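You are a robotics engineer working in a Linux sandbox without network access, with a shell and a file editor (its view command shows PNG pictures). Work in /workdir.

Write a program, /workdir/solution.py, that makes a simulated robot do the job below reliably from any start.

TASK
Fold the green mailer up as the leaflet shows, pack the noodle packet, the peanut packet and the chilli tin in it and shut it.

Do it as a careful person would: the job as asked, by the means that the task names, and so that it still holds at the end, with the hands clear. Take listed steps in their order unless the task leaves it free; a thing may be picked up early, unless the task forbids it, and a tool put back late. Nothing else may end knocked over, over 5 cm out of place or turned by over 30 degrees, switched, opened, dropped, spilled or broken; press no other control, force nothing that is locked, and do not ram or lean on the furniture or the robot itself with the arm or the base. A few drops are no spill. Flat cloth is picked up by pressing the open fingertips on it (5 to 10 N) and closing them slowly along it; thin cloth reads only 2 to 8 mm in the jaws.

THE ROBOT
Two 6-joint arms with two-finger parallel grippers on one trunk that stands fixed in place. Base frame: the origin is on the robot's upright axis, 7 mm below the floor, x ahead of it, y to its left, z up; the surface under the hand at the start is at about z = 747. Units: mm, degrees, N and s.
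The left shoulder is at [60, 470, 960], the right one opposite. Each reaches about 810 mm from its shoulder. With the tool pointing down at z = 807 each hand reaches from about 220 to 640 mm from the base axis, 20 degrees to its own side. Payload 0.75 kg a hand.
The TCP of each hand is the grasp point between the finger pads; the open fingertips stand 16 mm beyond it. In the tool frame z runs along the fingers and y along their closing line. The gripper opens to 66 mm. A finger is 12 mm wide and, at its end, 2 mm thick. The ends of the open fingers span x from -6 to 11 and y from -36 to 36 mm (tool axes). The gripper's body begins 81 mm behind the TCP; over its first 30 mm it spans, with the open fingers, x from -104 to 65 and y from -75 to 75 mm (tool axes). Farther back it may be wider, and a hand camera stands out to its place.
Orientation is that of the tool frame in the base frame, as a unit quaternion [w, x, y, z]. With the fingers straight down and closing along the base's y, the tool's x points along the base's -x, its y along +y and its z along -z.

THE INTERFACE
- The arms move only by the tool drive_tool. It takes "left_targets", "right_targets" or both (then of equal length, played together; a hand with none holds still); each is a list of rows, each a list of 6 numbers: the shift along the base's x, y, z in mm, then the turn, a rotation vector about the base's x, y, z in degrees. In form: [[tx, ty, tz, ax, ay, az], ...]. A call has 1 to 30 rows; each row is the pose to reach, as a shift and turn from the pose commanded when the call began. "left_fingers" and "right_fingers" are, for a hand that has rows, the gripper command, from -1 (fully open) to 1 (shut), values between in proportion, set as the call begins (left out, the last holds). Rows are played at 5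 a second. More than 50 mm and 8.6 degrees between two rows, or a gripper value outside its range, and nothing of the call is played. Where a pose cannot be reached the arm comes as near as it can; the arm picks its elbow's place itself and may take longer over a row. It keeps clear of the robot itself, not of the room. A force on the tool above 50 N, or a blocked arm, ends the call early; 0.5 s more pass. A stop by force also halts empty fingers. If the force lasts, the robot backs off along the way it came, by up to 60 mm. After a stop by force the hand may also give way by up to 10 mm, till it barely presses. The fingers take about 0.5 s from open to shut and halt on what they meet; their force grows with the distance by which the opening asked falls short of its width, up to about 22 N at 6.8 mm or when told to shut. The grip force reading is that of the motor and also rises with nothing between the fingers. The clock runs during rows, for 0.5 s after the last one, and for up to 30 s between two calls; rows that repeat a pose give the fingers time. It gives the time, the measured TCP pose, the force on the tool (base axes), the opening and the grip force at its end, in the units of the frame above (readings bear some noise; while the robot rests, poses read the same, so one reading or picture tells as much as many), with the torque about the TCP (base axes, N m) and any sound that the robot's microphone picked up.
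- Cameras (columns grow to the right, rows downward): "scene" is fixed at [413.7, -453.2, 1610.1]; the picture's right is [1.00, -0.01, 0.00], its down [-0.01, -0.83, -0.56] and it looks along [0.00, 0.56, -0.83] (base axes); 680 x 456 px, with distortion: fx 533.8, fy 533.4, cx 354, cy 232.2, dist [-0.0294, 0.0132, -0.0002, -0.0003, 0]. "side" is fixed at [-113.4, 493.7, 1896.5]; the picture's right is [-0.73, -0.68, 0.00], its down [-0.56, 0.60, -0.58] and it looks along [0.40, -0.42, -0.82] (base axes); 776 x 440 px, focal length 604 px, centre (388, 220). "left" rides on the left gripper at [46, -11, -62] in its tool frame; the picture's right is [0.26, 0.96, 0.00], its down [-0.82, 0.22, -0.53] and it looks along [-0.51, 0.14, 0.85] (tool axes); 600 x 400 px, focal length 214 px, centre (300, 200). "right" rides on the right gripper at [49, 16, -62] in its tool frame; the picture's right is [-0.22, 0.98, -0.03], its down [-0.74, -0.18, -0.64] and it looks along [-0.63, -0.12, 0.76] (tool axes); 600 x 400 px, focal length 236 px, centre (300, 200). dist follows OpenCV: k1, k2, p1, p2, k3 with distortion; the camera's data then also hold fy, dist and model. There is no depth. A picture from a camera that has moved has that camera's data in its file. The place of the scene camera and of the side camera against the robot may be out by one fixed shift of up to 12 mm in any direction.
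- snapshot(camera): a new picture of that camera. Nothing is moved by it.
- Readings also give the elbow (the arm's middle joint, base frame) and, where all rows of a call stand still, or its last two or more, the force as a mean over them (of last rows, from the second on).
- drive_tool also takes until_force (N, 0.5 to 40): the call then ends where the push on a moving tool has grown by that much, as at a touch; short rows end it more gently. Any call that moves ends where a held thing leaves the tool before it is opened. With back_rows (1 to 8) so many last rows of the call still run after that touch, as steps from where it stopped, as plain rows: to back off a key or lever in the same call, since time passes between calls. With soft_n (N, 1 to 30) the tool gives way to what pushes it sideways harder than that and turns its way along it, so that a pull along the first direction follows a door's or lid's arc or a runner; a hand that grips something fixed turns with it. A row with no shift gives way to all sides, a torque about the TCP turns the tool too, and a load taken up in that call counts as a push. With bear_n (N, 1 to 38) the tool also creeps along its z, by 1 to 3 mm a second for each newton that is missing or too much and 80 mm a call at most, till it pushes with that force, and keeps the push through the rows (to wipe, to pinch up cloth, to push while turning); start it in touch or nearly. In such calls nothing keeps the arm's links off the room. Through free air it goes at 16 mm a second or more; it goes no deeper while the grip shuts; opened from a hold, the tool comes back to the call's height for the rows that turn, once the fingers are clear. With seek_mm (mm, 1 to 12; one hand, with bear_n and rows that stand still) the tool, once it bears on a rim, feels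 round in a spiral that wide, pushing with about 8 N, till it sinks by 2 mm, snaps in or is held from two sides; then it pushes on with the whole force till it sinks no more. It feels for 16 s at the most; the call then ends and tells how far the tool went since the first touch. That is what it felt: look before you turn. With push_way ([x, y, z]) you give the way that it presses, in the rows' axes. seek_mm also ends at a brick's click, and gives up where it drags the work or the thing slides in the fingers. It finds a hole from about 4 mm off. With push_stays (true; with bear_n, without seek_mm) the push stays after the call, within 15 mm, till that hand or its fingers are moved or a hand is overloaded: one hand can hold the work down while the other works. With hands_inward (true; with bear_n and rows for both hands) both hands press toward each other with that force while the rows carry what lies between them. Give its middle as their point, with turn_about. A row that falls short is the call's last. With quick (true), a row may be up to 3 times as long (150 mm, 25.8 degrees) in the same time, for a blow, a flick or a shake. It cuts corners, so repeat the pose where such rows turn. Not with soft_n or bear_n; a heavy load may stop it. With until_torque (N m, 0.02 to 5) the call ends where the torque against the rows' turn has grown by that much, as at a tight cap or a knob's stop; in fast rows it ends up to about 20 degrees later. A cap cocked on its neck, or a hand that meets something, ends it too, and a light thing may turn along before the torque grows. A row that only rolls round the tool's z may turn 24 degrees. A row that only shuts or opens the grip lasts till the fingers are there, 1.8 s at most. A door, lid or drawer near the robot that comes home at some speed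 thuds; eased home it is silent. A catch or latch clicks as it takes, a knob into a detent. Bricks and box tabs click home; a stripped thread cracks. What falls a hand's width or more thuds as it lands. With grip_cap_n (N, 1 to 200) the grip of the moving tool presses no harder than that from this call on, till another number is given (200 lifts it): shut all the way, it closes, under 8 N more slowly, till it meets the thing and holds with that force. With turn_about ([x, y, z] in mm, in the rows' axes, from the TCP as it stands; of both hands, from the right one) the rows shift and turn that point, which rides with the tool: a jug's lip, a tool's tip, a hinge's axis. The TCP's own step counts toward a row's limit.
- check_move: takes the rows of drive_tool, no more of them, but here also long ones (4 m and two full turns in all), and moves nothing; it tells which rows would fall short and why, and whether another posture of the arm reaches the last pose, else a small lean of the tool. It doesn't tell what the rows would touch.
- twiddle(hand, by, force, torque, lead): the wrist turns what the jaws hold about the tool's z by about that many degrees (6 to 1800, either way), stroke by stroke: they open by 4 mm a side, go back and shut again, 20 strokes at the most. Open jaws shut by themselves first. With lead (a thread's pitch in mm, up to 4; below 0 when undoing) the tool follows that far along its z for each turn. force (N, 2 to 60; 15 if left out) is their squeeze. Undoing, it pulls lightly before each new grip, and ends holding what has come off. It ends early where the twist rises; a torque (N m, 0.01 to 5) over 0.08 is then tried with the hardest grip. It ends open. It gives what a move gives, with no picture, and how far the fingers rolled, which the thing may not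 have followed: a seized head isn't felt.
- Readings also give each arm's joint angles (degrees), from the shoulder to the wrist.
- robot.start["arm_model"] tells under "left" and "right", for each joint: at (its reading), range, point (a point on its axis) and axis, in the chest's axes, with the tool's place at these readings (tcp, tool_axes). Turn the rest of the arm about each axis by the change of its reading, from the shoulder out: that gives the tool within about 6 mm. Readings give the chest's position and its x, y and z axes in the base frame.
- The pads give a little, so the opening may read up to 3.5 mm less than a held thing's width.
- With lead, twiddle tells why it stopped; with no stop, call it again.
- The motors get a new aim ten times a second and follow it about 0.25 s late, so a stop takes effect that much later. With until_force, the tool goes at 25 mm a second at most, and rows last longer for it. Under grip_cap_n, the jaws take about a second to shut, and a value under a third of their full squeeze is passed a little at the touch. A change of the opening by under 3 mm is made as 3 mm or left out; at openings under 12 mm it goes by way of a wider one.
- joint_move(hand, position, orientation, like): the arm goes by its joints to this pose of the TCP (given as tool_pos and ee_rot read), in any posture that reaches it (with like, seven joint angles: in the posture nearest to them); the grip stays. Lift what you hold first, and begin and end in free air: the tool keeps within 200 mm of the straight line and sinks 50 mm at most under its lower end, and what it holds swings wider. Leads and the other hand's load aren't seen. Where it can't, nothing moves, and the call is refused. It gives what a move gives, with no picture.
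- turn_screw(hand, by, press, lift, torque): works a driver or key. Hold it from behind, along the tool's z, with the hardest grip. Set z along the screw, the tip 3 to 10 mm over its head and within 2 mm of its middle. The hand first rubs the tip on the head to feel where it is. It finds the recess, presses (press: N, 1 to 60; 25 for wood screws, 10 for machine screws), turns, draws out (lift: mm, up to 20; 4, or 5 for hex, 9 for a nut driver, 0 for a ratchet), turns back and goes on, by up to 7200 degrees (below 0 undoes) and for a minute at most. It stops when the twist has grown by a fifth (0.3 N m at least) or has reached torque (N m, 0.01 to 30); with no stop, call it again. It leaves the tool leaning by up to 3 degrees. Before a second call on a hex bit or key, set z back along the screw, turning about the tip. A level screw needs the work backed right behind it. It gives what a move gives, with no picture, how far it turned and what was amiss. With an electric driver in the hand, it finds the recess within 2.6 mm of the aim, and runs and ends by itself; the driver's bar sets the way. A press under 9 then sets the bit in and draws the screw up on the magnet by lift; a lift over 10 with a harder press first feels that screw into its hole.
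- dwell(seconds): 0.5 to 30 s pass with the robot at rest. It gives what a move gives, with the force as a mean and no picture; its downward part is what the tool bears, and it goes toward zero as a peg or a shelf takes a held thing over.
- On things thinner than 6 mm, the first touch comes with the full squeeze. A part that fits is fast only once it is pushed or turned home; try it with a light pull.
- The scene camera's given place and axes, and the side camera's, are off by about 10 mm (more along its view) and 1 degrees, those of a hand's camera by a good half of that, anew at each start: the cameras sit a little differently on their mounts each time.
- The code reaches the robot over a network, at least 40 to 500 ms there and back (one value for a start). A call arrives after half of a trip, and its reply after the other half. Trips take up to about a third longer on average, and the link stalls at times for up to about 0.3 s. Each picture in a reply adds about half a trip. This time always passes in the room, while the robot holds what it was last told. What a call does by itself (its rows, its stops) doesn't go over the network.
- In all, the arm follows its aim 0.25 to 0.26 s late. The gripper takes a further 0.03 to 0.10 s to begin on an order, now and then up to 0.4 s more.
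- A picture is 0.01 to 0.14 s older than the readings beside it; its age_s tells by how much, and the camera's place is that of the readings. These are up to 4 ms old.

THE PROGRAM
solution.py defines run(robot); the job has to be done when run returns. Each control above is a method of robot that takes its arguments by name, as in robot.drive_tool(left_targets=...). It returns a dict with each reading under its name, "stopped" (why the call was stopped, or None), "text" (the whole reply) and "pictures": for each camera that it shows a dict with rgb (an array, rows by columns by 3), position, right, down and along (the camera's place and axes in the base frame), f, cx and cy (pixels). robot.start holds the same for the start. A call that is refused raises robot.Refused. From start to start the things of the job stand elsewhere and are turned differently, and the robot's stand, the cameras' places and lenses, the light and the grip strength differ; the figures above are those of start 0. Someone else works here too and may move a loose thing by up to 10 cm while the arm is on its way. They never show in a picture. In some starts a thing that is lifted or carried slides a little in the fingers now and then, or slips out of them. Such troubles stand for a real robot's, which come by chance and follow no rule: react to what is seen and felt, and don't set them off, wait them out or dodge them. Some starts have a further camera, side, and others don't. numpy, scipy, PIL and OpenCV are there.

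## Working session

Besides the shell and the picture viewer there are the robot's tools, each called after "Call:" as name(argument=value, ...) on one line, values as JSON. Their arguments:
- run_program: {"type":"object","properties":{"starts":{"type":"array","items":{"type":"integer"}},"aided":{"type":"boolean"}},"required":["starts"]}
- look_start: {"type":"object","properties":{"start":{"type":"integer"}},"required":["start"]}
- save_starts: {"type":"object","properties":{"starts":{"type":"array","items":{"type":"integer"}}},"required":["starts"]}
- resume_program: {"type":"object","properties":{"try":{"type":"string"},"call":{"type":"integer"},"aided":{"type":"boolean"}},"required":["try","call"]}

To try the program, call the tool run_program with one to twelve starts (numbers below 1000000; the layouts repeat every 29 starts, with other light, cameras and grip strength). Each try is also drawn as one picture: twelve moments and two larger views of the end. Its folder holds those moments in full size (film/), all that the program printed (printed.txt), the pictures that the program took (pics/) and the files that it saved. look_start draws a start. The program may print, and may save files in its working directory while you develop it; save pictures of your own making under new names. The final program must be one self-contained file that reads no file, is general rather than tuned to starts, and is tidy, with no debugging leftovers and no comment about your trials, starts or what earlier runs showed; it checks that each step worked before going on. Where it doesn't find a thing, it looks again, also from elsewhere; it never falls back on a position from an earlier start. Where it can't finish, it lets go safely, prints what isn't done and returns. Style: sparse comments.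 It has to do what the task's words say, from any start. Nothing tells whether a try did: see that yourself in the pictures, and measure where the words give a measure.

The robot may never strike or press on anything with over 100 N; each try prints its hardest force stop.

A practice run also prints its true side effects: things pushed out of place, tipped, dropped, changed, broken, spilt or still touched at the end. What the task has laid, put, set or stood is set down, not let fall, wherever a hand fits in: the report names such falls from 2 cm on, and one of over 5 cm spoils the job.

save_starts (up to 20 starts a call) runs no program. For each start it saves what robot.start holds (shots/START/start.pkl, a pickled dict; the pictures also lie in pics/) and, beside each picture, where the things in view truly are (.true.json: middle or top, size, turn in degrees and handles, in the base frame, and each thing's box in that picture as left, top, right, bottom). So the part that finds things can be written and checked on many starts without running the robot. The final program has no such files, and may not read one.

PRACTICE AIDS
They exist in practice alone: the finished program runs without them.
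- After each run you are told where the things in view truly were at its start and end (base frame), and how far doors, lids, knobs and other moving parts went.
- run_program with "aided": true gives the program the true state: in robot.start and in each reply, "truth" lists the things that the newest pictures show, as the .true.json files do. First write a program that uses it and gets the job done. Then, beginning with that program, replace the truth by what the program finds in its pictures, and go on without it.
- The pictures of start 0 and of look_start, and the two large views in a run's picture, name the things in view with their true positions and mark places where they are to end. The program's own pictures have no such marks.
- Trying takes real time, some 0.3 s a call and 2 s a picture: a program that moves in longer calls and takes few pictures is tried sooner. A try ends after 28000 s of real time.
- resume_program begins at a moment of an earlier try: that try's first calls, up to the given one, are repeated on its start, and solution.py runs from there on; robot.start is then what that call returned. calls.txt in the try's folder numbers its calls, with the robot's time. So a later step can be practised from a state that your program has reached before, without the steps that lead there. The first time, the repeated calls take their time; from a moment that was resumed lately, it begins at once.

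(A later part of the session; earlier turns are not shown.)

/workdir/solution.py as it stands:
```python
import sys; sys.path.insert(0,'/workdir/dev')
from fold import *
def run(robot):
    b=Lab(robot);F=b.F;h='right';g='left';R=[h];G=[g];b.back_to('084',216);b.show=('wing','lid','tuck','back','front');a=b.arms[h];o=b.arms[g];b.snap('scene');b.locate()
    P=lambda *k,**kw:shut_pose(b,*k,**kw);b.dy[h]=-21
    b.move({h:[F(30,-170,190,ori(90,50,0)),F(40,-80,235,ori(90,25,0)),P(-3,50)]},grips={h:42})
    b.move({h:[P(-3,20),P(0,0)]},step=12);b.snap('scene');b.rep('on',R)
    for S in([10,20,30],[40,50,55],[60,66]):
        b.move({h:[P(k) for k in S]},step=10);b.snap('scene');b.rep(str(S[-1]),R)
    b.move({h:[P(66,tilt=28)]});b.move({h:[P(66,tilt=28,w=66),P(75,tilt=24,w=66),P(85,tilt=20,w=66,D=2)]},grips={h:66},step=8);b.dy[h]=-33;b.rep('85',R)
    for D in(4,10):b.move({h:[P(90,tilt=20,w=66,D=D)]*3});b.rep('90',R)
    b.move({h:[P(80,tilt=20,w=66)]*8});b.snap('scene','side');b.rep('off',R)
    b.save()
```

```bash
cd /workdir && cat dev/fold.py
```

```text
from steps import *
def heading(d):return np.degrees(np.arctan2(d[1],d[0]))
class Prise:
    def __init__(s,b,h,panel,edge,tilt=10,roll=-90,names=None,hinge=None):
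        s.b,s.h,s.panel,s.tilt,s.roll=b,h,panel,tilt,roll;s.a=b.arms[h];s.dy=b.dy[h]=33*np.sign(roll);s.names=names or [panel]
        _,piv,way,_=PANELS[hinge or panel];s.edge,s.pivot,s.inward=np.r_[edge,0.],np.r_[piv,0.],-np.r_[way,0.];s.axis=np.array([way[1],-way[0],0.])
        s.o=b.arms[OTHER[h]];s.hold=s.o.aim()
    def L(s,t,N=0,D=0,out=4,z=0,tilt=None):
        Rt=rot(s.axis,t);p=s.pivot+Rt@(s.edge-s.pivot)-out*s.inward+z*Z
        return s.b.F(*p,ori(heading(s.inward),tilt or s.tilt,s.roll),s.dy,f=N*s.inward-D*Z)
    def B(s,t,N=0,*_):
        p0,R0,w0=s.hold;f=-.5*N*(s.b.Rm@s.inward);return p0,R0,np.r_[f[:2],w0[2],0,0,np.cross(s.L(t)[0]-p0,f)[2]]
    def go(s,S,quiet=False,**k):
        s.b.play({s.h:s.a.joints_along([s.L(*x) for x in S]),s.o.side:s.o.joints_along([s.B(*x) for x in S])},**k)
        if not quiet:s.rep()
    def rep(s):
        b,a=s.b,s.a;M,A=tstate(b.reply['truth']);Rp,tp=panel_frames(A)[s.panel];f=b.rel(s.h,np.sign(s.roll)*a.width/2);e=Rp@s.edge+tp
        print(f"  #{b.robot._n-1+b.n0} z{e[2]:.1f} finger{f-e} w{a.width:.0f} L{(a.load(Y*s.dy)@b.Rm).round(1)} yaw{M['yaw']}",' '.join(f"{A.get(n,np.nan):.1f}" for n in s.names))
    def land(s):s.b.move({s.h:[s.L(0,z=15),s.L(0,z=2.5),s.L(0,0,1),s.L(0,0,3)]},step=10,grips={s.h:66},grip_cap_n=200)
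def tap(b,h,u,v):
    R=ori(90,5,-90);b.move({h:[b.F(u,v,20,R,-33),b.F(u,v,3,R,-33),b.F(u,v,1.6,R,-33,f=(0,0,-6)),b.F(u,v,20,R,-33)]},step=15,grips={h:66})
def bw(t,r=72,v=-72,gap=0):
    n=np.array([-s(t),0,c(t)]);p=np.array([56.5+r*c(t),v,r*s(t)])-(gap+6)*n
    return (*p,ori(np.interp(t,(40,80,150),(125,118,100)),np.interp(t,(28,40,120,160),(68,72,70,55)),-90))
def bfork(t,r=80,v=-72,gap=0):
    Rt=rot(-V,t);return (*(np.array([56.5,0,0])+Rt@[r,v,-np.interp(t,(0,8,85),(.3,8,4))-gap]),ori(*(np.interp(t,(10,85),k) for k in((82,92),(60,68),(-90,-15)))),-33)
def mock(b):return type(b.robot).__name__=='Mock'
def lift(b,h,panel,edge,top,cap,rise=0,roll=-90,names=None,hinge=None,tilt=7,D=22):
    a=b.arms[h];N=cap+1
    for k in range(5):
        P=Prise(b,h,panel,edge,tilt,roll,names,hinge)
        if k==0:ready(b,h,[P.L(0,z=40),P.L(0),P.L(top)],rise=60*(a.pose()[0][2]<900));b.snap(h)
        P.land();P.go([(0,3,k,2) for k in (3,2,1,1,3,6,D*.6,D,D)],True,grips={h:22},grip_cap_n=2)
        P.go([(0,N,k,2) for k in (D,D*.6,5,3,2,1)]+[(t,N,0,2,rise*t/15) for t in(0,1,2,4,7,10)],grips={h:22},grip_cap_n=cap)
        if a.width>28:P.go([(t,N,0,2,rise,tilt+(t-10)*.4) for t in list(np.arange(13,top+1,3))+[top]*4])
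        P.go([(top,0,0,2,rise),(top,0,0,12,rise)],grips={h:66},grip_cap_n=200);b.locate()
        if float(b.ang(hinge or panel))>5 or mock(b):return P
    b.save();raise SystemExit('no entry')
def fw(t,lap=13,v=-25,gap=0,up=0,tilt=27,w=30):
    n=np.array([s(t),0,c(t)]);e=np.array([-c(t),0,s(t)]);R=ori(0,tilt,90)
    p=np.array([-56.5,v,up])+63*e-1.6*n+lap*(R[:,2] if t<90-tilt else -e)-gap*(-R[:,1] if t<90-tilt else n)
    return (*p,R,w/2)
def push(b,pose,t,f,sg,**k):return b.F(*pose(t,**k),f=f*np.array([-sg*s(t),0,c(t)]))
def moment(t,rest,L=181):return .028*L*max(0,min(t-rest,.38*t+9))
def both(b,h,poses,k=.5,**kw):
    """moves h through the poses while the other hand braces against the push"""
    a,o=b.arms[h],b.arms[OTHER[h]];p0,R0,w0=o.aim();way=[];last=a.aim()
    for p in poses:way+=between(last,p,30,7);last=p
    hold=[(p0,R0,np.r_[-k*w[:2],w0[2],0,0,np.cross(p-p0,-k*w[:3]*[1,1,0])[2]]) for p,R,w in way]
    return b.play({h:a.joints_along(way),o.side:o.joints_along(hold)},**kw)
def fw(t,lap=11,v=-25,gap=0,up=0,w=30):
    tilt=np.interp(t,(35,100),(10,27))
    n=np.array([s(t),0,c(t)]);e=np.array([-c(t),0,s(t)]);R=ori(0,tilt,90)
    p=np.array([-56.5,v,up])+63*e-1.6*n+lap*(R[:,2] if t<90-tilt else -e)-gap*(-R[:,1] if t<90-tilt else n)
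    return (*p,R,w/2)
def dock(P,cap,D=22):
    h=P.h;N=cap+1
    P.land();P.go([(0,3,k,2) for k in (3,2,1,1,3,6,D*.6,D,D)],True,grips={h:22},grip_cap_n=2)
    P.go([(0,3,k,2) for k in (D,D*.6,5,3,2,1)]+[(t,3,0,2) for t in(0,1,2,3,3)],True)
    P.go([(3,0,0,4)]*3+[(0,0,k,4) for k in(0,1,3)],True,grips={h:66},grip_cap_n=200)
    P.go([(0,3,k,2) for k in (3,2,1,1,3,6,6)],grips={h:22},grip_cap_n=2)
    P.go([(0,N,k,2) for k in (4,3,2,1)]+[(t,N,0,2) for t in(0,1,2,4)],True,grips={h:22},grip_cap_n=cap)
def fr(b,t,w,v=-25,f=1):
    n=np.array([s(t),0,c(t)]);e=np.array([-c(t),0,s(t)]);R=rot(X,np.interp(t,(36,78),(0,15)))@ori(0,np.interp(t,(36,60,78),(17.4,19,11)),90)
    p=np.array([-56.5,v,0])+63*e-1.6*n+np.interp(t,(36,50,60,70,78),(1.5,4,10,22,36))*R[:,2]
    return b.F(*p,R,w/2,f=f*moment(t,0)/63*n)
def fp(b,h,t,rest=0,D=10,r=None,lean=None):
    v,r0,l0,roll=(-12,26,15,90) if h=='right' else(60,28,-32,-90);r=r or r0;lean=lean or l0
    R=rot(V,t-90)@rot(X,lean)@ori(0,0,roll);p=np.array([-56.5-r0*c(t),v,r0*s(t)])-(r-r0)*R[:,2]
    p,R,w=b.F(*p,R,f=(0,0,-D));w[3:]+=b.Rm@V*(moment(t,rest)+D*r0*c(t));return p,R,w
def bw(t,v=None,gap=0):
    r=np.interp(t,(30,118,152),(102,68,56));v=v or np.interp(t,(36,118),(-76,-60))
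    n=np.array([-s(t),0,c(t)]);p=np.array([56.5+r*c(t),v,r*s(t)])-(gap+6)*n
    return (*p,ori(np.interp(t,(40,80,150),(128,130,105)),np.interp(t,(28,40,120,160),(68,72,70,55)),-90))
def bwr(t):return np.interp(t,(30,118,152),(102,68,56))
def raise_front(b):
    h='right';R=[h]
    P=Prise(b,h,'front',(-119.4,-25),7,90);ready(b,h,[P.L(0,z=60),P.L(0),P.L(40)]);b.snap(h);dock(P,4)
    P.go([(t,5,0,2,0,7+max(0,t-10)*.4) for t in(6,8,10,12,15,18,21,24,28,32,36)]);need(b,'front',25)
    both(b,h,[fr(b,t,55) for t in np.linspace(36,60,6)],grips={h:55},grip_cap_n=200)
    both(b,h,[fr(b,t,w) for t,w in((63,42),(66,30),(70,30),(74,30),(78,30))],grips={h:30});b.dy[h]=15;b.rep('78',R);need(b,'front',65)
    b.move({h:[fp(b,h,80,D=3),fp(b,h,80,D=6),fp(b,h,80)]},grips={h:0});b.dy[h]=0
def bfork(t,r=80,v=-72,gap=0):
    Rt=rot(-V,t);return (*(np.array([56.5,0,0])+Rt@[r,v,-np.interp(t,(0,8,85),(.3,8,4))-gap]),ori(*(np.interp(t,(10,85,115),k) for k in((82,95,97),(60,68,68),(-90,-15,12)))),-33)
def fr(b,t,w,v=-25,N=5):
    n=np.array([s(t),0,c(t)]);e=np.array([-c(t),0,s(t)]);R=rot(X,np.interp(t,(45,78),(0,15)))@ori(0,np.interp(t,(36,60,78),(17.4,19,11)),90)
    p=np.array([-56.5,v,0])+63*e-1.6*n+np.interp(t,(36,50,60,70,78),(0,4,10,22,36))*R[:,2]
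    return b.F(*p,R,w/2,f=N*U)
def raise_front(b,skip=False):
    h='right';R=[h]
    if not skip:
        P=Prise(b,h,'front',(-119.4,-25),7,90);ready(b,h,[P.L(0,z=60),P.L(0),P.L(40)]);b.snap(h);dock(P,4)
        P.go([(t,5,0,2,0,7+max(0,t-10)*.4) for t in(6,8,10,12,15,18,21,24,28,32,36)]);need(b,'front',25)
    both(b,h,[fr(b,t,62) for t in np.linspace(40,64,6)]);b.rep('64',R)
    both(b,h,[fr(b,t,w,N=3) for t,w in((67,42),(70,30),(74,30),(78,30))],grips={h:30},grip_cap_n=200);b.dy[h]=15;b.rep('78',R);need(b,'front',65)
    b.move({h:[fp(b,h,80,D=3),fp(b,h,80,D=6),fp(b,h,80)]},grips={h:0});b.dy[h]=0
def ear(sd,sg,d,wall,e=36,z=15):
    """sd: 1 left; sg: 1 back"""
    u=sg*(56.5+z/tn(wall)-e*s(d)+5*c(d));v=sd*(90+e*c(d)+5*s(d))
    return u,v,z+e*s(d)*c(wall),ori(-sd*np.interp(d,(30,100),(92,68) if sg>0 else(80,85)),47,sd*np.interp(d,(30,100),(-8,0) if sg>0 else(0,12)))
def fold_ear(b,h,sg,wall,top=120,wait=15):
    sd=1 if h=='left' else -1;F=b.F;b.dy[h]=0
    def out(d):u,v,z,R=ear(sd,sg,d,wall);return F(u,sd*165,z+10,R)
    b.move({h:[out(-18),F(*ear(sd,sg,-18,wall))]},grips={h:0},step=25)
    b.move({h:[F(*ear(sd,sg,d,wall)) for d in list(np.arange(-8,top,10))+[top]*wait]});b.rep('ear',[h])
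    b.move({h:[F(*ear(sd,sg,d,wall)) for d in np.arange(top-15,40,-15)]+[out(45)]});b.rep('rest',[])
def strip_pt(th,ph,r,off=2.5):
    a=th+ph;return 93.3+63*c(th)+6.9*c(th+ph/2)+r*c(a)+off*s(a),63*s(th)+6.9*s(th+ph/2)+r*s(a)-off*c(a)
def side(sd,th,ph,r,tilt,w,lean=15,roll=-90,u=0,az=0):
    v,z=strip_pt(th,ph,r);R=rot(Z,sd*az)@rot(V,-lean)@ori(-90*sd,tilt,roll)
    return u,sd*v,z,R,-np.sign(roll)*w/2
ROLL=[(5,20,35,60,0),(30,35,35,58,0),(60,50,35,55,0),(65,55,35,52,66),(88,70,35,50,66),(90,95,35,40,58),(90,120,36,25,46),(90,150,38,8,30),(90,180,40,0,10)]
def fp(b,h,t,rest=0,D=10,v=None,lean=None,r0=26):
    v0,l0,roll=(-12,15,90) if h=='right' else(60,-32,-90);lean=lean or l0;v=v or v0
    R=rot(V,t-90)@rot(X,lean)@ori(0,0,roll);p=np.array([-56.5-r0*c(t),v,r0*s(t)])
    p,R,w=b.F(*p,R,f=(0,0,-D));w[3:]+=b.Rm@V*(moment(t,rest)+D*r0*c(t));return p,R,w
def sedge(sd,th,ph,r,tilt,w=22,roll=90,off=1.6):
    v,z=strip_pt(th,ph,r,off);return 0,sd*v,z,ori(-90*sd,tilt,roll),np.sign(roll)*w/2
def sedge(sd,th,ph,r,tilt,lean=15,w=22,roll=90,off=1.6):
    v,z=strip_pt(th,ph,r,off);return 0,sd*v,z,rot(V,-lean)@ori(-90*sd,tilt,roll),np.sign(roll)*w/2
class Solo(Prise):
    def go(s,S,quiet=False,**k):
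        s.b.play({s.h:s.a.joints_along([s.L(*x) for x in S])},**k)
        if not quiet:s.rep()
def fo(b,t,w=34,v=-30,r=45,f=1,gap=0):
    n=np.array([s(t),0,c(t)]);e=np.array([-c(t),0,s(t)])
    return b.F(*(np.array([-56.5,v,0])+r*e-(2+gap)*n),ori(0,np.interp(t,(75,140),(16,24)),90),w/2,f=f*moment(t,0)/r*n)
def fr(b,t,w,v=-30,N=5):
    n=np.array([s(t),0,c(t)]);e=np.array([-c(t),0,s(t)]);R=ori(0,np.interp(t,(36,60,78),(17.4,19,16)),90)
    p=np.array([-56.5,v,0])+63*e-1.6*n+np.interp(t,(36,50,60,70),(0,4,10,17))*R[:,2]
    return b.F(*p,R,w/2,f=N*U)
def ear(sd,sg,d,wall,e=36,r=15):
    k=e*s(d)-5*c(d);wall=wall+np.interp(d,(20,110),(0,8))
    return sg*(56.5+r*c(wall)-k*s(wall)),sd*(90+e*c(d)+5*s(d)),r*s(wall)+k*c(wall),ori(-sd*np.interp(d,(30,100),(92,68) if sg>0 else(80,85)),47,sd*np.interp(d,(30,100),(-8,0) if sg>0 else(0,12)))
def ear(sd,sg,d,wall,e=36,r=15):
    k=e*s(d)-5*c(d);wall=wall+np.interp(d,(20,110),(0,8))
    return sg*(56.5+r*c(wall)-k*s(wall)),sd*(90+e*c(d)+5*s(d)),r*s(wall)+k*c(wall),ori(-sd*np.interp(d,(30,100),(92,68) if sg>0 else(84,88)),47 if sg>0 else 37,sd*np.interp(d,(30,100),(-8,0) if sg>0 else(0,12)))
def fold_ear(b,h,sg,wall,top=120,wait=15):
    sd=1 if h=='left' else -1;F=b.F;b.dy[h]=0
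    def out(d):u,v,z,R=ear(sd,sg,d,wall);return F(u,sd*165,z+10,R)
    u,v,z,R=ear(sd,sg,-18,wall)
    b.move({h:([out(-18)] if sg>0 else[F(0,sd*140,80,R),F(u-14,v,80,R)])+[F(u,v,z,R)]},grips={h:0},step=25)
    b.move({h:[F(*ear(sd,sg,d,wall)) for d in list(np.arange(-8,top,10))+[top]*wait]});b.rep('ear',[h])
    b.move({h:[F(*ear(sd,sg,d,wall)) for d in np.arange(top-15,40,-15)]+[out(45)]});b.rep('rest',[])
def ear(sd,sg,d,wall,e=36):
    r=15 if sg>0 else np.interp(d,(0,70),(32,15))
    k=e*s(d)-5*c(d);wall=wall+np.interp(d,(20,110),(0,8))
    return sg*(56.5+r*c(wall)-k*s(wall)),sd*(90+e*c(d)+5*s(d)),r*s(wall)+k*c(wall),ori(-sd*np.interp(d,(30,100),(92,68) if sg>0 else(84,88)),47 if sg>0 else np.interp(d,(0,70),(22,42)),sd*np.interp(d,(30,100),(-8,0) if sg>0 else(0,12)))
def ear(sd,sg,d,wall,e=38,r=14):
    k=e*s(d)-5*c(d);wall=wall+np.interp(d,(20,110),(0,6))
    return sg*(56.5+r*c(wall)-k*s(wall)),sd*(90+e*c(d)+5*s(d)),max(9,r*s(wall)+k*c(wall)),ori(-sd*np.interp(d,(30,100),(92,68) if sg>0 else(94,90)),47,sd*np.interp(d,(30,100),(-8,0) if sg>0 else(8,12)))
def raise_strip(b,g,roll=90,lean=10):
    sd=1 if g=='left' else -1;n=g[0].upper();F=b.F;G=[g]
    P=Solo(b,g,'inner'+n,(0,sd*224.6),7,roll,[k+n for k in('outer','top','inner')],'outer'+n);ready(b,g,[P.L(0,z=40),P.L(0),P.L(30)]);dock(P,3)
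    P.go([(t,4,0,2,0,7+max(0,t-6)*.6) for t in(5,6,8,10,12,14,16,18,20,22,24)]);need(b,'outer'+n,7)
    w=max(b.arms[g].width,22);b.dy[g]=np.sign(roll)*w/2;b.locate()
    def E(t,r,tilt,k):return F(0,sd*(93.3+r*c(t)),r*s(t),rot(V,-lean*k)@ori(-90*sd,tilt,roll),b.dy[g])
    b.move({g:[E(34,111,25,0),E(45,107,38,0),E(60,106,40,0),E(75,106,40,.5),E(90,106,40,1)]+[E(100,106,40,1)]*6},step=12,grips={g:w},grip_cap_n=200);b.rep('up',G)
    b.move({g:[E(85,110,40,1),E(65,116,35,1),E(45,120,30,1),E(35,145,25,1)]},step=20);b.rep('rest',G);b.locate();need(b,'outer'+n,18)
def rolled(sd,ph,r=42,lean=15,roll=90,gap=0):
    v,z=strip_pt(90,ph,r,1.6);d=np.array([94.9+gap-v,z-(63-r)]);w=np.hypot(*d);tilt=np.degrees(np.arctan2(d[1],d[0]))
    return (0,sd*v,z,rot(V,-lean)@ori(-90*sd,min(tilt,52),roll),-np.sign(roll)*min(w,66)/2),min(w,66)
def half_roll(b,g,roll=90,lean=15):
    sd=1 if g=='left' else -1;F=b.F;G=[g]
    def go(*S):b.dy[g]=-np.sign(roll)*S[-1][4]/2;b.move({g:[F(*side(sd,*k,lean,roll)) for k in S]},step=15,grips={g:S[-1][4]})
    go((30,0,85,25,30),(20,0,70,50,30),(25,8,42,50,30),(55,10,42,52,30));go((65,12,42,52,66),(80,16,42,52,66),(90,25,42,52,66));b.rep('90',G)
    roll_to(b,g,(45,65,85),roll,lean);roll_to(b,g,(100,),roll,lean);roll_to(b,g,(115,),roll,lean)
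def roll_to(b,g,phs,roll=90,lean=15,w=None,f=(0,0,0),n=2):
    sd=1 if g=='left' else -1;P=[rolled(sd,ph,lean=lean,roll=roll) for ph in phs+phs[-1:]*n];b.dy[g]=P[-1][0][4]
    b.move({g:[b.F(*p,f=f) for p,_ in P]},step=12,grips={g:P[-1][1] if w is None else w});b.rep(str(phs[-1]),[g])
def roll_to(b,g,phs,roll=90,lean=15,w=None,f=(0,0,0),n=2,r=42,**k):
    sd=1 if g=='left' else -1;P=[rolled(sd,ph,r,lean=lean,roll=roll) for ph in phs+phs[-1:]*n];b.dy[g]=P[-1][0][4]
    b.move({g:[b.F(*p,f=f) for p,_ in P]},step=12,grips={g:P[-1][1] if w is None else w},**k);b.rep(str(phs[-1]),[g])
def latch(b,g,lean=24):
    sd=1 if g=='left' else -1;F=b.F;H=rot(V,-lean)@ori(-90*sd,-2,90);b.dy[g]=0
    b.move({g:[F(0,sd*90.5,27,H,f=(0,0,-2))]*5},grips={g:0},grip_cap_n=200);b.rep('shut',[g])
    b.move({g:[F(0,sd*90.5,27,H,f=(0,0,-D)) for D in(6,12,18,24,28,32,32,32)]});b.rep('down',[g])
    b.move({g:[(*b.arms[g].pose(),np.r_[-10*Z,0,0,0])]*2});b.locate()
def nip_ear(b,h,sg,wall=86):
    sd=1 if h=='left' else -1;b.dy[h]=0;R=rot(V,sg*(90-wall))@ori(-90*sd,60,0)
    def P(v,k,r=33):return b.F(sg*(56.5+r*c(wall)-k*s(wall)),sd*v,r*s(wall)+k*c(wall),R)
    b.move({h:[P(150,10)]},grips={h:40},grip_cap_n=200);b.move({h:[P(68,10)]},step=15);b.rep('in',[h])
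    b.move({h:[P(68,k) for k in(8,6,4,2,2,2,2,2,2,2)]},grips={h:0},grip_cap_n=12);b.rep('nip',[h])
    b.move({h:[P(68,6),P(68,12),P(150,12)]},grips={h:44},grip_cap_n=200);b.rep('out',[])
def roll_side(b,g,phs,lean=5,u=-10,r=41,f=(0,0,-2)):
    sd=1 if g=='left' else -1;P=[rolled(sd,ph,r,lean,-90*sd) for ph in phs+phs[-1:]*2];b.dy[g]=P[-1][0][4]
    b.move({g:[b.F(u,*p[1:],f=f) for p,_ in P]},step=12,grips={g:P[-1][1]});b.rep(str(phs[-1]),[g])
def half_roll(b,g,lean=5,u=-10):
    sd=1 if g=='left' else -1;F=b.F;G=[g];roll=-90*sd
    def go(*S):b.dy[g]=-np.sign(roll)*S[-1][4]/2;b.move({g:[F(*side(sd,*k,lean,roll,u)) for k in S]},step=15,grips={g:S[-1][4]})
    go((30,0,85,25,30),(20,0,70,50,30),(25,8,42,50,30),(55,10,42,52,30));go((65,12,42,52,66),(80,16,42,52,66),(90,25,42,52,66));b.rep('90',G)
    for phs in((45,65,85),(100,),(115,)):roll_side(b,g,phs,lean,u,42,(0,0,0))
def latch(b,g,lean=5,u=-10):
    sd=1 if g=='left' else -1;b.dy[g]=0
    def P(D,t=0,l=0):return b.F(u,sd*90.5,27,rot(V,-lean-l)@ori(-90*sd,t-2,-90*sd),f=(0,0,-D))
    b.move({g:[P(2)]*5},grips={g:0},grip_cap_n=200);b.rep('shut',[g])
    b.move({g:[P(D) for D in(6,12,18,24,24,24)]});b.rep('down',[g])
    b.move({g:[P(24,4),P(24,4),P(24,-4),P(24,-4),P(24)]});b.rep('rock',[g])
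    b.move({g:[P(24,0,6),P(24,0,6),P(24,0,-3),P(24,0,-3),P(24)]});b.rep('twist',[g])
    b.move({g:[P(12),P(5),P(5)]});b.rep('relax',[g])
def roll_side(b,g,phs,lean=25,u=0,r=41,f=(0,0,-2)):
    sd=1 if g=='left' else -1;P=[rolled(sd,ph,r,lean,90*sd) for ph in phs+phs[-1:]*2];b.dy[g]=P[-1][0][4]
    b.move({g:[b.F(u,*p[1:],f=f) for p,_ in P]},step=12,grips={g:P[-1][1]});b.rep(str(phs[-1]),[g])
def half_roll(b,g,lean=15,u=0):
    sd=1 if g=='left' else -1;F=b.F;G=[g];roll=90*sd
    def go(*S):b.dy[g]=-np.sign(roll)*S[-1][4]/2;b.move({g:[F(*side(sd,*k,lean,roll,u)) for k in S]},step=15,grips={g:S[-1][4]})
    go((30,0,85,25,30),(20,0,70,50,30),(25,8,42,50,30),(55,10,42,52,30));go((65,12,42,52,66),(80,16,42,52,66),(90,25,42,52,66));b.rep('90',G)
    for phs,l in(((45,65,85),15),((100,),20),((115,),26)):roll_side(b,g,phs,l,u,42,(0,0,0))
def latch(b,g,lean=26,u=-3):
    sd=1 if g=='left' else -1;b.dy[g]=0
    def P(D,t=0,l=0):return b.F(u,sd*90.5,27,rot(V,-lean-l)@ori(-90*sd,t-2,90*sd),f=(0,0,-D))
    b.move({g:[P(2)]*5},grips={g:0},grip_cap_n=200);b.rep('shut',[g])
    b.move({g:[P(D) for D in(6,12,18,24,24,24)]});b.rep('down',[g])
    b.move({g:[P(24,4),P(24,4),P(24,-4),P(24,-4),P(24)]});b.rep('rock',[g])
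    b.move({g:[P(24,0,6),P(24,0,6),P(24,0,-2),P(24,0,-2),P(24)]});b.rep('twist',[g])
    b.move({g:[P(12),P(5),P(5)]});b.rep('relax',[g])
def lidp(b,h,v,k,r=129,tilt=75,wall=88,f=(0,0,0)):
    sd=1 if h=='left' else -1
    return b.F(56.5+r*c(wall)-k*s(wall),sd*v,r*s(wall)+k*c(wall),rot(V,90-wall)@ori(-90*sd,tilt,0),f=f)
def nip_wing(b,h,deep=50):
    b.dy[h]=0;P=lambda *k,**kw:lidp(b,h,*k,**kw)
    b.move({h:[P(160,-42)]},grips={h:40},grip_cap_n=200);b.move({h:[P(105,-42),P(105,12)]},step=15);b.rep('push',[h])
    b.move({h:[P(deep,10)]},step=12);b.rep('in',[h])
    b.move({h:[P(deep,k) for k in(8,6,4,2,2,2,2,2,2,2)]},grips={h:0});b.rep('nip',[h])
def unnip(b,h,deep=50):
    b.move({h:[lidp(b,h,deep,6),lidp(b,h,deep,12),lidp(b,h,130,12)]},grips={h:44},grip_cap_n=200);b.rep('out',[])
def leave_wall(b,h):
    sd=1 if h=='left' else -1;p,R=b.arms[h].pose();b.move({h:[(p,R),(p,R)]},grips={h:34},grip_cap_n=200);up(b,h,[(-25,0,62),(-25,sd*80,80)])
def lidp(b,h,v,k,r=129,tilt=75,wall=89,f=(0,0,0),az=0,lean=0):
    sd=1 if h=='left' else -1
    return b.F(56.5+r*c(wall)-k*s(wall),sd*v,r*s(wall)+k*c(wall),rot(V,90-wall-lean)@ori(-sd*(90+az),tilt,0),f=f)
def nip_wing(b,h,deep=55):
    b.dy[h]=0;P=lambda *k,**kw:lidp(b,h,*k,**kw)
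    def A(d,e=41):return P(82+e*c(d)+5*s(d),e*s(d)-5*c(d)+np.interp(d,(0,30,60,95),(0,12,10,0)),122,az=np.interp(d,(0,50),(12,0)))
    b.move({h:[P(165,-25,122,az=12)]},grips={h:0},grip_cap_n=200);b.move({h:[A(d) for d in(-25,-10,0,10,20,30,40)]},step=15);b.rep('40',[h])
    b.move({h:[A(d) for d in(50,60,70,80,90,100,110,120,125,125,125,125)]},step=15);b.rep('125',[h])
    b.move({h:[A(100),A(70),P(130,34),P(130,10)]},step=15);b.rep('rest',[h])
    b.move({h:[P(130,10)]*2+[P(deep,10)]},step=12,grips={h:40});b.rep('in',[h])
    b.move({h:[P(deep,k) for k in(8,6,4,2,2,2,2,2,2,2)]},grips={h:0});b.rep('nip',[h])
    b.move({h:[P(deep,6),P(deep,12),P(130,12)]},grips={h:44});b.rep('out',[])
def press(b,h,D):p,R=b.arms[h].pose();b.move({h:[(p,R,np.r_[-k*Z,0,0,0]) for k in(D/2,D,D)]})
def tuck_frame(lam,tau,wall=90):
    A=panel_frames(dict(back=wall,lid=lam,tuck=tau))['tuck'];return A[0]@[228.7,0,0]+A[1],rot(V,90-wall-lam-tau)
def fold_tuck(b,h):
    b.dy[h]=0
    def P(tau,v=-52,d=40):p,R=tuck_frame(min(4,tau/10)-1,tau);return b.F(*(p+R@[0,v,d]),R@ori(90,72,-180))
    b.jump(h,P(0,-190,60),np.array([0,20,110,90,70,30]));b.move({h:[P(0,-120,45),P(0)]},grips={h:40},grip_cap_n=200);b.move({h:[P(0)]*3},grips={h:0});b.rep('pinch',[h])
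    b.move({h:[P(t) for t in list(range(0,141,7))+[140]*4]});b.rep('bent',[h])
    b.move({h:[P(t) for t in range(133,75,-7)]});b.move({h:[P(77),P(77),P(77,-150,60)]},grips={h:30});b.snap('scene');b.rep('rest',[h])
def shut_pose(b,lam,tau,d=33,v=0,gap=0,w=66):
    p,R=tuck_frame(lam,tau);return b.F(*(p+R@[1.6+gap,v,d]),ori(0,np.interp(lam+tau,(100,165),(25,57)),90),w/2)
def shut_pose(b,lam,back=0,beta=20,r=83,w=42,tilt=None,D=0):
    return b.F(56.5-r*s(lam)+1.6*c(lam)-back*s(lam),0,63+r*c(lam)+1.6*s(lam)+back*c(lam),ori(0,lam-beta if tilt is None else tilt,90),-w/2,f=(0,0,-D))
def shut_pose(b,lam,back=0,beta=20,r=84,w=42,tilt=None,D=0):
    return b.F(56.5-r*s(lam)+1.6*c(lam)-back*s(lam),0,63+r*c(lam)+1.6*s(lam)+back*c(lam),rot(V,-(lam-beta if tilt is None else tilt))@ori(90,np.interp(lam,(0,45),(25,0)),0),-w/2,f=(0,0,-D))
```

```bash
cd /workdir && cat dev/vis.py dev/geo.py && cat mk tools/mock.py
```

```text
import cv2
import numpy as np
from kin import *

CARD = 3.2
HALF_U, HALF_V, WALL = 56.5, 93.3, 63.0


def _mirror(half):
    return half + [(u, -v) for u, v in half[::-1]]


def _panels():
    """name: (parent, point on the crease, way in which the panel lies from it, outline on the flat blank)"""
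    out = {
        "base": (None, (0, 0), (1, 0), _mirror([(-56.5, 93.3), (56.5, 93.3)])),
        "front": ("base", (-56.5, 0), (-1, 0), _mirror([(-56.5, 90.5), (-119.4, 90.5), (-119.4, 11), (-111.6, 8), (-108.6, 2)])),
        "back": ("base", (56.5, 0), (1, 0), _mirror([(56.5, 90.5), (119.5, 90.5)])),
        "lid": ("back", (119.5, 0), (1, 0), _mirror([(119.5, 83), (229.7, 83)])),
        "tuck": ("lid", (228.7, 0), (1, 0), _mirror([(228.7, 77.4), (266, 77.4), (276.5, 74.2), (283, 67.7), (286.3, 58)])),
    }
    ear = [(59.5, 90), (58, 138), (61, 142.1), (101.3, 142.4), (115.9, 117), (117.4, 90)]
    wing = [(122, 82), (124, 93), (132.2, 106.8), (146.6, 121.3), (168.3, 136.1), (203.8, 136.1), (223, 82)]
    for s, n in ((1, "L"), (-1, "R")):
        def side(points, k=1):
            return [(k * u, s * v) for u, v in points]
        out["outer" + n] = ("base", (0, s * 93.3), (0, s), side([(-58, 93.3), (-58, 157), (58, 157), (58, 93.3)]))
        out["top" + n] = ("outer" + n, (0, s * 156.3), (0, s), side([(-53.6, 156.3), (-53.6, 163.2), (53.6, 163.2), (53.6, 156.3)]))
        out["inner" + n] = ("top" + n, (0, s * 163.2), (0, s), side([(-53.6, 163.2), (-50.7, 224.6), (50.7, 224.6), (53.6, 163.2)]))
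        out["fear" + n] = ("front", (0, s * 90), (0, s), side(ear, -1))
        out["bear" + n] = ("back", (0, s * 90), (0, s), side(ear))
        out["wing" + n] = ("lid", (0, s * 82), (0, s), side(wing))
    return out


PANELS = _panels()


def panel_frames(angles):
    frames = {}
    for name, (parent, pivot, way, _) in PANELS.items():
        if parent is None:
            frames[name] = (np.eye(3), np.zeros(3))
            continue
        R0, t0 = frames[parent]
        R = rot((way[1], -way[0], 0), angles.get(name, 0.0))
        p = np.array([*pivot, 0.0])
        frames[name] = (R0 @ R, t0 + R0 @ (p - R @ p))
    return frames


def _edge_samples(gap=5.0):
    rows = []
    for i, (_, _, _, poly) in enumerate(PANELS.values()):
        poly = np.array(poly, float)
        nxt = np.roll(poly, -1, 0)
        turn = np.sign(np.sum(poly[:, 0] * nxt[:, 1] - poly[:, 1] * nxt[:, 0]))
        for e, (a, b) in enumerate(zip(poly, nxt)):
            n = int(np.linalg.norm(b - a) / gap)
            t = unit(b - a)
            for k in range(n):
                rows.append([i, *(a + (b - a) * (k + 0.5) / n), 0, *t, 0, turn * t[1], -turn * t[0], 0, e])
    rows = np.array(rows)
    return rows[:, 0].astype(int), rows[:, 1:4], rows[:, 4:7], rows[:, 7:10], rows[:, 10].astype(int)


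S_PANEL, S_POINT, S_ALONG, S_OUT, S_EDGE = _edge_samples()


class Picture:
    def __init__(self, data):
        self.rgb = np.asarray(data["rgb"], np.uint8)
        self.p = np.array(data["position"], float)
        self.R = Rot.from_matrix(np.array([data["right"], data["down"], data["along"]], float).T).as_matrix()
        self.f = np.array([data["f"], data.get("fy", data["f"])], float)
        self.c = np.array([data["cx"], data["cy"]], float) - 0.5
        self.dist = np.array(data["dist"], float) if data.get("dist") is not None else None
        self.h, self.w = self.rgb.shape[:2]
        self.smooth = cv2.GaussianBlur(self.rgb.astype(np.float32), (0, 0), 0.7)
        lg = np.log(self.smooth + 6)
        chroma = np.dstack([lg[..., 1] - lg[..., 0], lg[..., 1] - lg[..., 2]])
        bright = self.smooth.min(2)
        grey = (bright > 0.6 * np.percentile(bright, 95)) & (self.smooth.max(2) < 250) & (np.abs(chroma).max(2) < 0.33)
        self.cast = np.median(chroma[grey], 0) if grey.sum() > 500 else np.zeros(2)
        self.chroma = (chroma - self.cast).astype(np.float32)
        self.green = np.minimum(self.chroma[..., 0], self.chroma[..., 1] * 1.3)

    def pixels(self, local):
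        xy = local[..., :2] / np.maximum(local[..., 2:], 5.0)
        if self.dist is not None:
            k1, k2, p1, p2, k3 = self.dist
            x, y = xy[..., 0], xy[..., 1]
            r2 = np.minimum(x * x + y * y, 2.0)
            k = 1 + r2 * (k1 + r2 * (k2 + r2 * k3))
            xy = np.stack([x * k + 2 * p1 * x * y + p2 * (r2 + 2 * x * x), y * k + p1 * (r2 + 2 * y * y) + 2 * p2 * x * y], -1)
        return xy * self.f + self.c


def sample(image, px):
    px = px.astype(np.float32)
    return cv2.remap(image, px[..., 0], px[..., 1], cv2.INTER_LINEAR, borderMode=cv2.BORDER_REPLICATE)


def silhouette(pic, R, t, angles):
    """R, t take the mailer's frame to the camera's."""
    frames = list(panel_frames(angles).values())
    Rs = np.array([R @ f[0] for f in frames])
    ts = np.array([R @ f[1] + t for f in frames])
    mask = np.zeros((pic.h, pic.w), np.uint8)
    for Rp, tp, (_, _, _, poly) in zip(Rs, ts, PANELS.values()):
        px = pic.pixels(np.c_[poly, np.zeros(len(poly))] @ Rp.T + tp)
        cv2.fillPoly(mask, [np.round(np.clip(px, -8000, 8000) * 8).astype(np.int32)], 1, shift=3)
    Rk = Rs[S_PANEL]
    P = np.einsum("nij,nj->ni", Rk, S_POINT) + ts[S_PANEL]
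    px = pic.pixels(P)
    along = pic.pixels(P + np.einsum("nij,nj->ni", Rk, S_ALONG)) - px
    n = np.c_[along[:, 1], -along[:, 0]] / (np.linalg.norm(along, axis=1, keepdims=True) + 1e-9)
    n *= np.sign(np.sum(n * (pic.pixels(P + np.einsum("nij,nj->ni", Rk, S_OUT)) - px), 1, keepdims=True))
    face = np.sign(np.sum(n * (pic.pixels(P + Rk[:, :, 2]) - px), 1)) * CARD / 2
    px = pic.pixels(P + Rk[:, :, 2] * face[:, None])
    ok = (P[:, 2] > 25) & (px > 3).all(1) & (px < [pic.w - 4, pic.h - 4]).all(1)
    scale = pic.f[0] / np.maximum(P[:, 2:], 25)
    for d in (np.full_like(scale, 2.0), np.maximum(4.5, 5 * scale)):
        ok &= sample(mask, (px + n * d)[None])[0] == 0
    idx = np.flatnonzero(ok)
    return idx, face[idx], px[idx], n[idx], mask


def find_edges(pic, px, n, reach):
    """The distance along each normal to the nearest place where green ends (nan if none)."""
    s = np.arange(-reach - 4, reach + 4.1, 0.5)
    line = px[:, None] + n[:, None] * s[None, :, None]
    green = sample(pic.green, line)
    colour = sample(pic.smooth, line)
    step = np.zeros(green.shape)
    step[:, 1:-1] = (colour[:, 2:] - colour[:, :-2]) @ np.array([0.4, 0.3, 0.3])
    inside, outside = np.roll(green, 6, 1), np.roll(green, -6, 1)
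    red_in, red_out = np.roll(colour[..., 0], 6, 1), np.roll(colour[..., 0], -6, 1)
    good = (inside > 0.15) & (outside < 0.5 * inside) & (red_out > 1.25 * red_in)
    good &= (step >= np.roll(step, 1, 1)) & (step > np.roll(step, -1, 1)) & (step > 0.12 * (red_out - red_in))
    good[:, :8] = good[:, -8:] = False
    k = np.argmin(np.where(good, np.abs(s), 1e9), 1).clip(1, len(s) - 2)
    i = np.arange(len(px))
    a, b, c = step[i, k - 1], step[i, k], step[i, k + 1]
    return np.where(good[i, k], s[k] + 0.25 * (a - c) / np.minimum(a - 2 * b + c, -1e-6), np.nan)
"""offline clearance checks and drawing"""
import cv2, numpy as np
from scipy.spatial import ConvexHull
from motion import *
from vis import PANELS, panel_frames
def box(x,y,z): return [(a,b,c) for a in x for b in y for c in z]
_c={}
def parts(w,side='right'):
    key=(round(w),side)
    if key in _c:return _c[key]
    P={}
    for s,n in((1,'f+'),(-1,'f-')):
        h=w/2
        P[n]=box((-2,9),(s*h,s*(h+2.5)),(15.5,))+box((-19,26),(s*h,s*(h+20)),(-35,))+box((-25,32),(s*h,s*(h+20)),(-50,-75))
    P['rail']=box((-25,38),(-75,75),(-75,-100))
    P['block']=box((-112,-60),(-21,21),(-92,-145))+box((-30,),(-21,21),(-110,-145))
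    cy=16 if side=='right' else -11
    P['cam']=box((34,65),(cy-18,cy+18),(-52,-88))
    P['motor']=box((-32,32),(-32,32),(-100,-225))
    out={}
    for n,v in P.items():
        v=np.array(v,float)-TIP;H=ConvexHull(v)
        pts=[v]
        for a,b,c in H.simplices:
            for i,j in((a,b),(b,c),(a,c)):
                k=int(np.linalg.norm(v[i]-v[j])/8)+2;pts.append(np.linspace(v[i],v[j],k))
        out[n]=(v,H.simplices,np.unique(H.equations.round(5),axis=0),np.unique(np.vstack(pts).round(1),axis=0))
    _c[key]=out;return out
def dist(pts,pose,w,side):
    L=(pts-pose[0])@pose[1]
    return {n:(L@e[:,:3].T+e[:,3]).max(1).min() for n,(v,_,e,_) in parts(w,side).items()}
def cloud(pose,w,side): return np.vstack([p[3] for p in parts(w,side).values()])@pose[1].T+pose[0]
def _pp():
    o={}
    for n,(_,_,_,poly) in PANELS.items():
        poly=np.array(poly,np.float32);lo,hi=poly.min(0),poly.max(0)
        g=[(a,b) for a in np.arange(lo[0],hi[0],4) for b in np.arange(lo[1],hi[1],4) if cv2.pointPolygonTest(poly,(float(a),float(b)),False)>0]
        for a,b in zip(poly,np.roll(poly,-1,0)):g+=list(np.linspace(a,b,int(np.linalg.norm(a-b)/2)+2))
        o[n]=np.c_[np.array(g),np.zeros(len(g))]
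    return o
PP=_pp()
def check(hands,angles,lim=8):
    """hands {side:(pose,w)} in the mailer frame"""
    out=[];F=panel_frames(angles)
    for s,(pose,w) in hands.items():
        for n,(R,t) in F.items():
            for k,d in dist(PP[n]@R.T+t,pose,w,s).items():
                if d-1.6<lim:out.append(f'{s[0]}.{k}-{n}:{d-1.6:.0f}')
        for k,p in parts(w,s).items():
            z=(p[0]@pose[1].T+pose[0])[:,2].min()+1.6
            if z<lim:out.append(f'{s[0]}.{k}-table:{z:.0f}')
    if len(hands)==2:
        d=dist(cloud(*hands['left'],'left'),*hands['right'],'right');k=min(d,key=d.get)
        if d[k]<30:out.append(f'HANDS r.{k}:{d[k]:.0f}')
    return ' '.join(out)
def draw(hands,angles,az=-120,el=30,size=330,scale=.62,centre=(20,0,70),text=''):
    d=-np.array([np.cos(np.radians(el))*np.cos(np.radians(az)),np.cos(np.radians(el))*np.sin(np.radians(az)),np.sin(np.radians(el))])
    r=unit(np.cross(d,Z));C=np.array([r,np.cross(d,r),d])
    img=np.full((size,size,3),235,np.uint8);zb=np.full((size,size),1e9);yy,xx=np.mgrid[:size,:size]
    def poly(v,col):
        q=(v-centre)@C.T*scale+[size/2,size/2,0];n=np.cross(q-q.mean(0),np.roll(q,-1,0)-q.mean(0)).sum(0)
        if abs(n[2])<1e-6:return
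        m=np.zeros((size,size),np.uint8);cv2.fillPoly(m,[np.round(q[:,:2]).astype(np.int32)],1)
        z=np.clip(q[0,2]-(n[0]*(xx-q[0,0])+n[1]*(yy-q[0,1]))/n[2],q[:,2].min(),q[:,2].max());k=(m>0)&(z<zb);zb[k]=z[k]
        img[k]=np.array(col)*(.45+.55*abs(unit(n)@unit([.3,.6,.7])))
    for i,(n,(R,t)) in enumerate(panel_frames(angles).items()):
        p=np.array(PANELS[n][3]);poly(np.c_[p,np.zeros(len(p))]@R.T+t,(70+i%3*25,170+i%2*30,70))
    for s,(pose,w) in hands.items():
        for n,(v,tri,_,_) in parts(w,s).items():
            for t in tri:poly(v[t]@pose[1].T+pose[0],(220,120,90) if s=='left' else (90,110,230))
    cv2.putText(img,text,(3,14),0,.45,(0,0,0));return img
def sheet(imgs,name,cols=4):
    imgs=list(imgs)+[np.zeros_like(imgs[0])]*(-len(imgs)%cols)
    cv2.imwrite(name,np.vstack([np.hstack(imgs[i:i+cols]) for i in range(0,len(imgs),cols)]))
import pickle
_st=pickle.load(open('/workdir/shots/0/start.pkl','rb'));CH={s:Chain(_st,s) for s in SIDES}
def joints(side,poses,boxpose,w=0,show=True):
    Rm=rot(Z,boxpose[2]);tm=np.array([*boxpose[:2],749.]);q=np.array([0,0,90,0,90,0.]);out=[]
    for p,R in poses:
        pw,Rw=Rm@p+tm,Rm@R;q,m=CH[side].ik(pw-Rw@TIP,Rw,q);C=cloud((pw,Rw),w,side)
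        out.append((q,m,np.maximum(C[:,0]-183,C[:,2]-839).min()))
        if show:print('   ',q.round().astype(int),'room %.0f platform %.0f'%out[-1][1:])
    return out
def clear(pose,w,side,angles,skip=('base',)):
    F=panel_frames(angles);best=(99,'')
    for n,(R,t) in F.items():
        if n in skip or abs(R[2,2]-1)<1e-6:continue
        d=dist(PP[n][::3]@R.T+t,pose,w,side);k=min(d,key=d.get);best=min(best,(round(d[k]-1.6),k+'-'+n))
    for k,p in parts(w,side).items():
        if k[0]!='f':best=min(best,(round((p[0]@pose[1].T+pose[0])[:,2].min()-1.6),k+'-table'))
    return best
def apart(l,wl,r,wr):return round(min(dist(cloud(l,wl,'left')[::2],r,wr,'right').values()))
def reach(side,pose,box):
    Rm=rot(Z,box[2]);tm=np.array([*box[:2],749.]);pw,Rw=Rm@pose[0]+tm,Rm@pose[1];out=[]
    q,m=CH[side].ik(pw-Rw@TIP,Rw,np.array([0,0,90,0,90,0.]));f=q.copy();f[[3,5]]-=180*np.sign(f[[3,5]]);f[4]*=-1
    return (q,m),CH[side].ik(pw-Rw@TIP,Rw,f)
#!/bin/bash
python3 /workdir/tools/mock.py "$@" 2>&1 | cut -c1-200 > /tmp/mk.txt; head -4 /tmp/mk.txt; [ $(wc -l < /tmp/mk.txt) -gt 4 ] && tail -n +5 /tmp/mk.txt | tail -5; true
import sys;sys.path.insert(0,'/workdir/dev')
from kin import *
import pickle,runpy,copy,io,contextlib
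x=np.load('/workdir/runs/004_start0/cal.npy');CAL={'left':x[4:10],'right':x[16:22]};TABLE=747.4+x[2]
class Mock:
    class Refused(Exception):pass
    def __init__(s,st):
        s.start=st;s.r=dict(st);s.ch={h:Chain(st,h) for h in('left','right')};s.q={h:s.ch[h].at.copy() for h in s.ch};s._n=0
        import motion;motion.STIFFNESS*=1e3;s.arms={h:motion.Arm(st,h) for h in s.ch};s.qr={h:s.q[h].copy() for h in s.ch}
        for h in s.ch:s.q[h]=s.q[h]-s.arms[h].sag(s.q[h])
    def to(s,h,p,R,near=None):
        q,m=s.ch[h].ik(p,R,s.q[h] if near is None else near)
        if m<0:print('LIMIT',s._n,h,q.round(),file=sys.stderr)
        if near is None and np.abs(q-s.q[h]).max()>25:print('FAST',s._n,h,s.q[h].round(),q.round(),file=sys.stderr)
        s.q[h]=q;a=s.arms[h];c=q+a.sag(q);q0=s.qr[h];q1=np.clip(s.qr[h],c-a.friction,c+a.friction)
        for k in(np.linspace(0,1,10)[1:] if near is not None else[1]):s.qr[h]=q0+(q1-q0)*k;s.look(h)
    def look(s,h):
        import geo
        P={g:s.arms[g].tip_at(s.qr[g]+CAL[g]) for g in s.ch};w={g:s.r[g+'_width'] for g in s.ch}
        V=np.vstack([p[0] for k,p in geo.parts(w[h],h).items() if k[0]!='f'])@P[h][1].T+P[h][0];C=geo.cloud(P[h],w[h],h)
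        for k,d in(('table',V[:,2].min()-TABLE),('platform',np.maximum(C[:,0]-183,C[:,2]-839).min()),('hands',geo.apart(P['left'],w['left'],P['right'],w['right'])-10)):
            if d<s.worst.get((s._n,h,k),0):s.worst[s._n,h,k]=round(d)
    worst={}
    def out(s):
        s._n+=1
        for h in s.ch:
            p,R=s.ch[h].fk(s.qr[h]);s.r[h+'_tool_pos']=p.tolist();s.r[h+'_ee_rot']=to_quat(R);s.r[h+'_joint angles']=np.insert(s.qr[h],2,0).tolist()
        return dict(s.r)
    def joint_move(s,hand,position,orientation,like=None):
        s.to(hand,np.array(position),from_quat(orientation),np.array(like)[JOINTS]);return s.out()
    def drive_tool(s,**k):
        rows={}
        for h in s.ch:
            if h+'_targets' in k:
                p,R=s.ch[h].fk(s.q[h]);assert len(k[h+'_targets'])<=30
                rows[h]=[(h,p+r[:3],expm(r[3:])@R) for r in k[h+'_targets']]
                if h+'_fingers' in k:s.r[h+'_width']=33*(1-k[h+'_fingers'])
        for both in zip(*rows.values()):
            for r in both:s.to(*r)
        return s.out()
    def snapshot(s,camera):return s.out()
    def dwell(s,seconds):return s.out()
if __name__=='__main__':
    import os;os.chdir('/tmp')
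    st,_=pickle.load(open('/workdir/runs/004_start0/log.pkl','rb'))
    m=Mock(st)
    with contextlib.redirect_stdout(io.StringIO()): runpy.run_path('/workdir/solution.py')['run'](m)
    print('ok',m._n,*(f'#{n}{h[0]}.{k}:{d}' for (n,h,k),d in m.worst.items()))
```

```bash
cd /workdir && cat runs/086_start0/printed.txt | cut -c1-260; ls runs/086_start0 runs/086_start0/pics runs/086_start0/film
```

```text
on       #220 r[ 67.4   0.8 174.5] e[ 9.3  0.8 27.5] F[ 5  1 14] L[  1   5 -12] w42 M[397 -81 749] -99/0 back=89 front=90 lid=-4 tuck=79 wingL=95 wingR=94
30       #222 r[ 18.5   2.6 150.8] e[ 2.6  2.6 14.3] F[2 0 3] L[-1 -2 -5] w42 M[397 -81 749] -99/0 back=91 front=90 lid=23 tuck=102 wingL=95 wingR=94
55       #224 r[-13.6   2.3 115.7] e[-2.1  2.3  3.3] F[-1  1  6] L[-1 -4  3] w42 M[397 -81 749] -99/0 back=91 front=90 lid=53 tuck=107 wingL=95 wingR=94
66       #226 r[-22.4   2.7 101.2] e[-2.8  2.7  2.5] F[0 2 4] L[ 0 -1  2] w42 M[397 -81 749] -98/0 back=91 front=90 lid=64 tuck=107 wingL=95 wingR=94
85       #228 r[-23.1  -0.6  73.3] e[ 4.  -0.6  1.4] F[-2 -7  4] L[ 0  2 -7] w66 M[397 -81 749] -98/0 front=90 lid=83 tuck=68 wingL=95 wingR=94
90       #229 r[-23.5  -0.6  68.5] e[ 4.  -0.6  3.9] F[ 2  1 13] L[ -1   0 -10] w66 M[397 -81 749] -98/0 front=91 lid=86 tuck=52 wingL=95 wingR=94
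90       #230 r[-23.7  -0.3  67.5] e[ 3.8 -0.3  2.9] F[ 1 -2 19] L[ -1   0 -16] w66 M[397 -81 749] -98/0 front=91 lid=87 tuck=42 wingL=95 wingR=94
off      #233 r[-24.1  -0.6  80.2] e[ 1.9 -0.6  1.1] F[-1 -1 -4] L[ 0  1 -2] w66 back=91 front=91 lid=78 tuck=58 wingL=95 wingR=94
real 57
runs/086_start0:
calls.txt
film
film.png
log.pkl
pics
printed.txt
solution.py
states.pkl

runs/086_start0/film:
00_402s.png
01_404s.png
02_404s.png
03_409s.png
04_412s.png
05_412s.png
06_413s.png
07_413s.png
08_414s.png
09_422s.png
10_422s.png
11_422s.png

runs/086_start0/pics:
275_scene.json
275_scene.png
278_scene.json
278_scene.png
280_scene.json
280_scene.png
282_scene.json
282_scene.png
284_scene.json
284_scene.png
290_scene.json
290_scene.png
291_side.json
291_side.png
```

```bash
cd /workdir && cat tools/montage.py && python3 - <<'E'
import cv2,numpy as np
ims=[cv2.imread(f'runs/086_start0/pics/{n}_scene.png') for n in (275,278,280,282,284,290)]
ims=[cv2.resize(i[110:330,240:460],None,fx=2,fy=2,interpolation=cv2.INTER_CUBIC) for i in ims]
cv2.imwrite('view/a.png',np.vstack([np.hstack(ims[:3]),np.hstack(ims[3:])]))
E
```

```text
import sys,cv2,numpy as np
def montage(files,cols,scale,out,labels=None):
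    ims=[]
    for i,f in enumerate(files):
        im=cv2.imread(f) if isinstance(f,str) else f
        im=cv2.resize(im,None,fx=scale,fy=scale,interpolation=cv2.INTER_AREA if scale<1 else cv2.INTER_CUBIC)
        lab=labels[i] if labels else (f[-28:] if isinstance(f,str) else str(i))
        cv2.putText(im,lab,(3,12),0,0.42,(0,0,0),3);cv2.putText(im,lab,(3,12),0,0.42,(0,255,255),1)
        ims.append(im)
    h=max(i.shape[0] for i in ims);w=max(i.shape[1] for i in ims)
    rows=(len(ims)+cols-1)//cols
    M=np.zeros((rows*h,cols*w,3),np.uint8)
    for i,im in enumerate(ims):
        M[i//cols*h:i//cols*h+im.shape[0],i%cols*w:i%cols*w+im.shape[1]]=im
    cv2.imwrite(out,M)
if __name__=='__main__':
    montage(sys.argv[4:],int(sys.argv[2]),float(sys.argv[3]),sys.argv[1])
```

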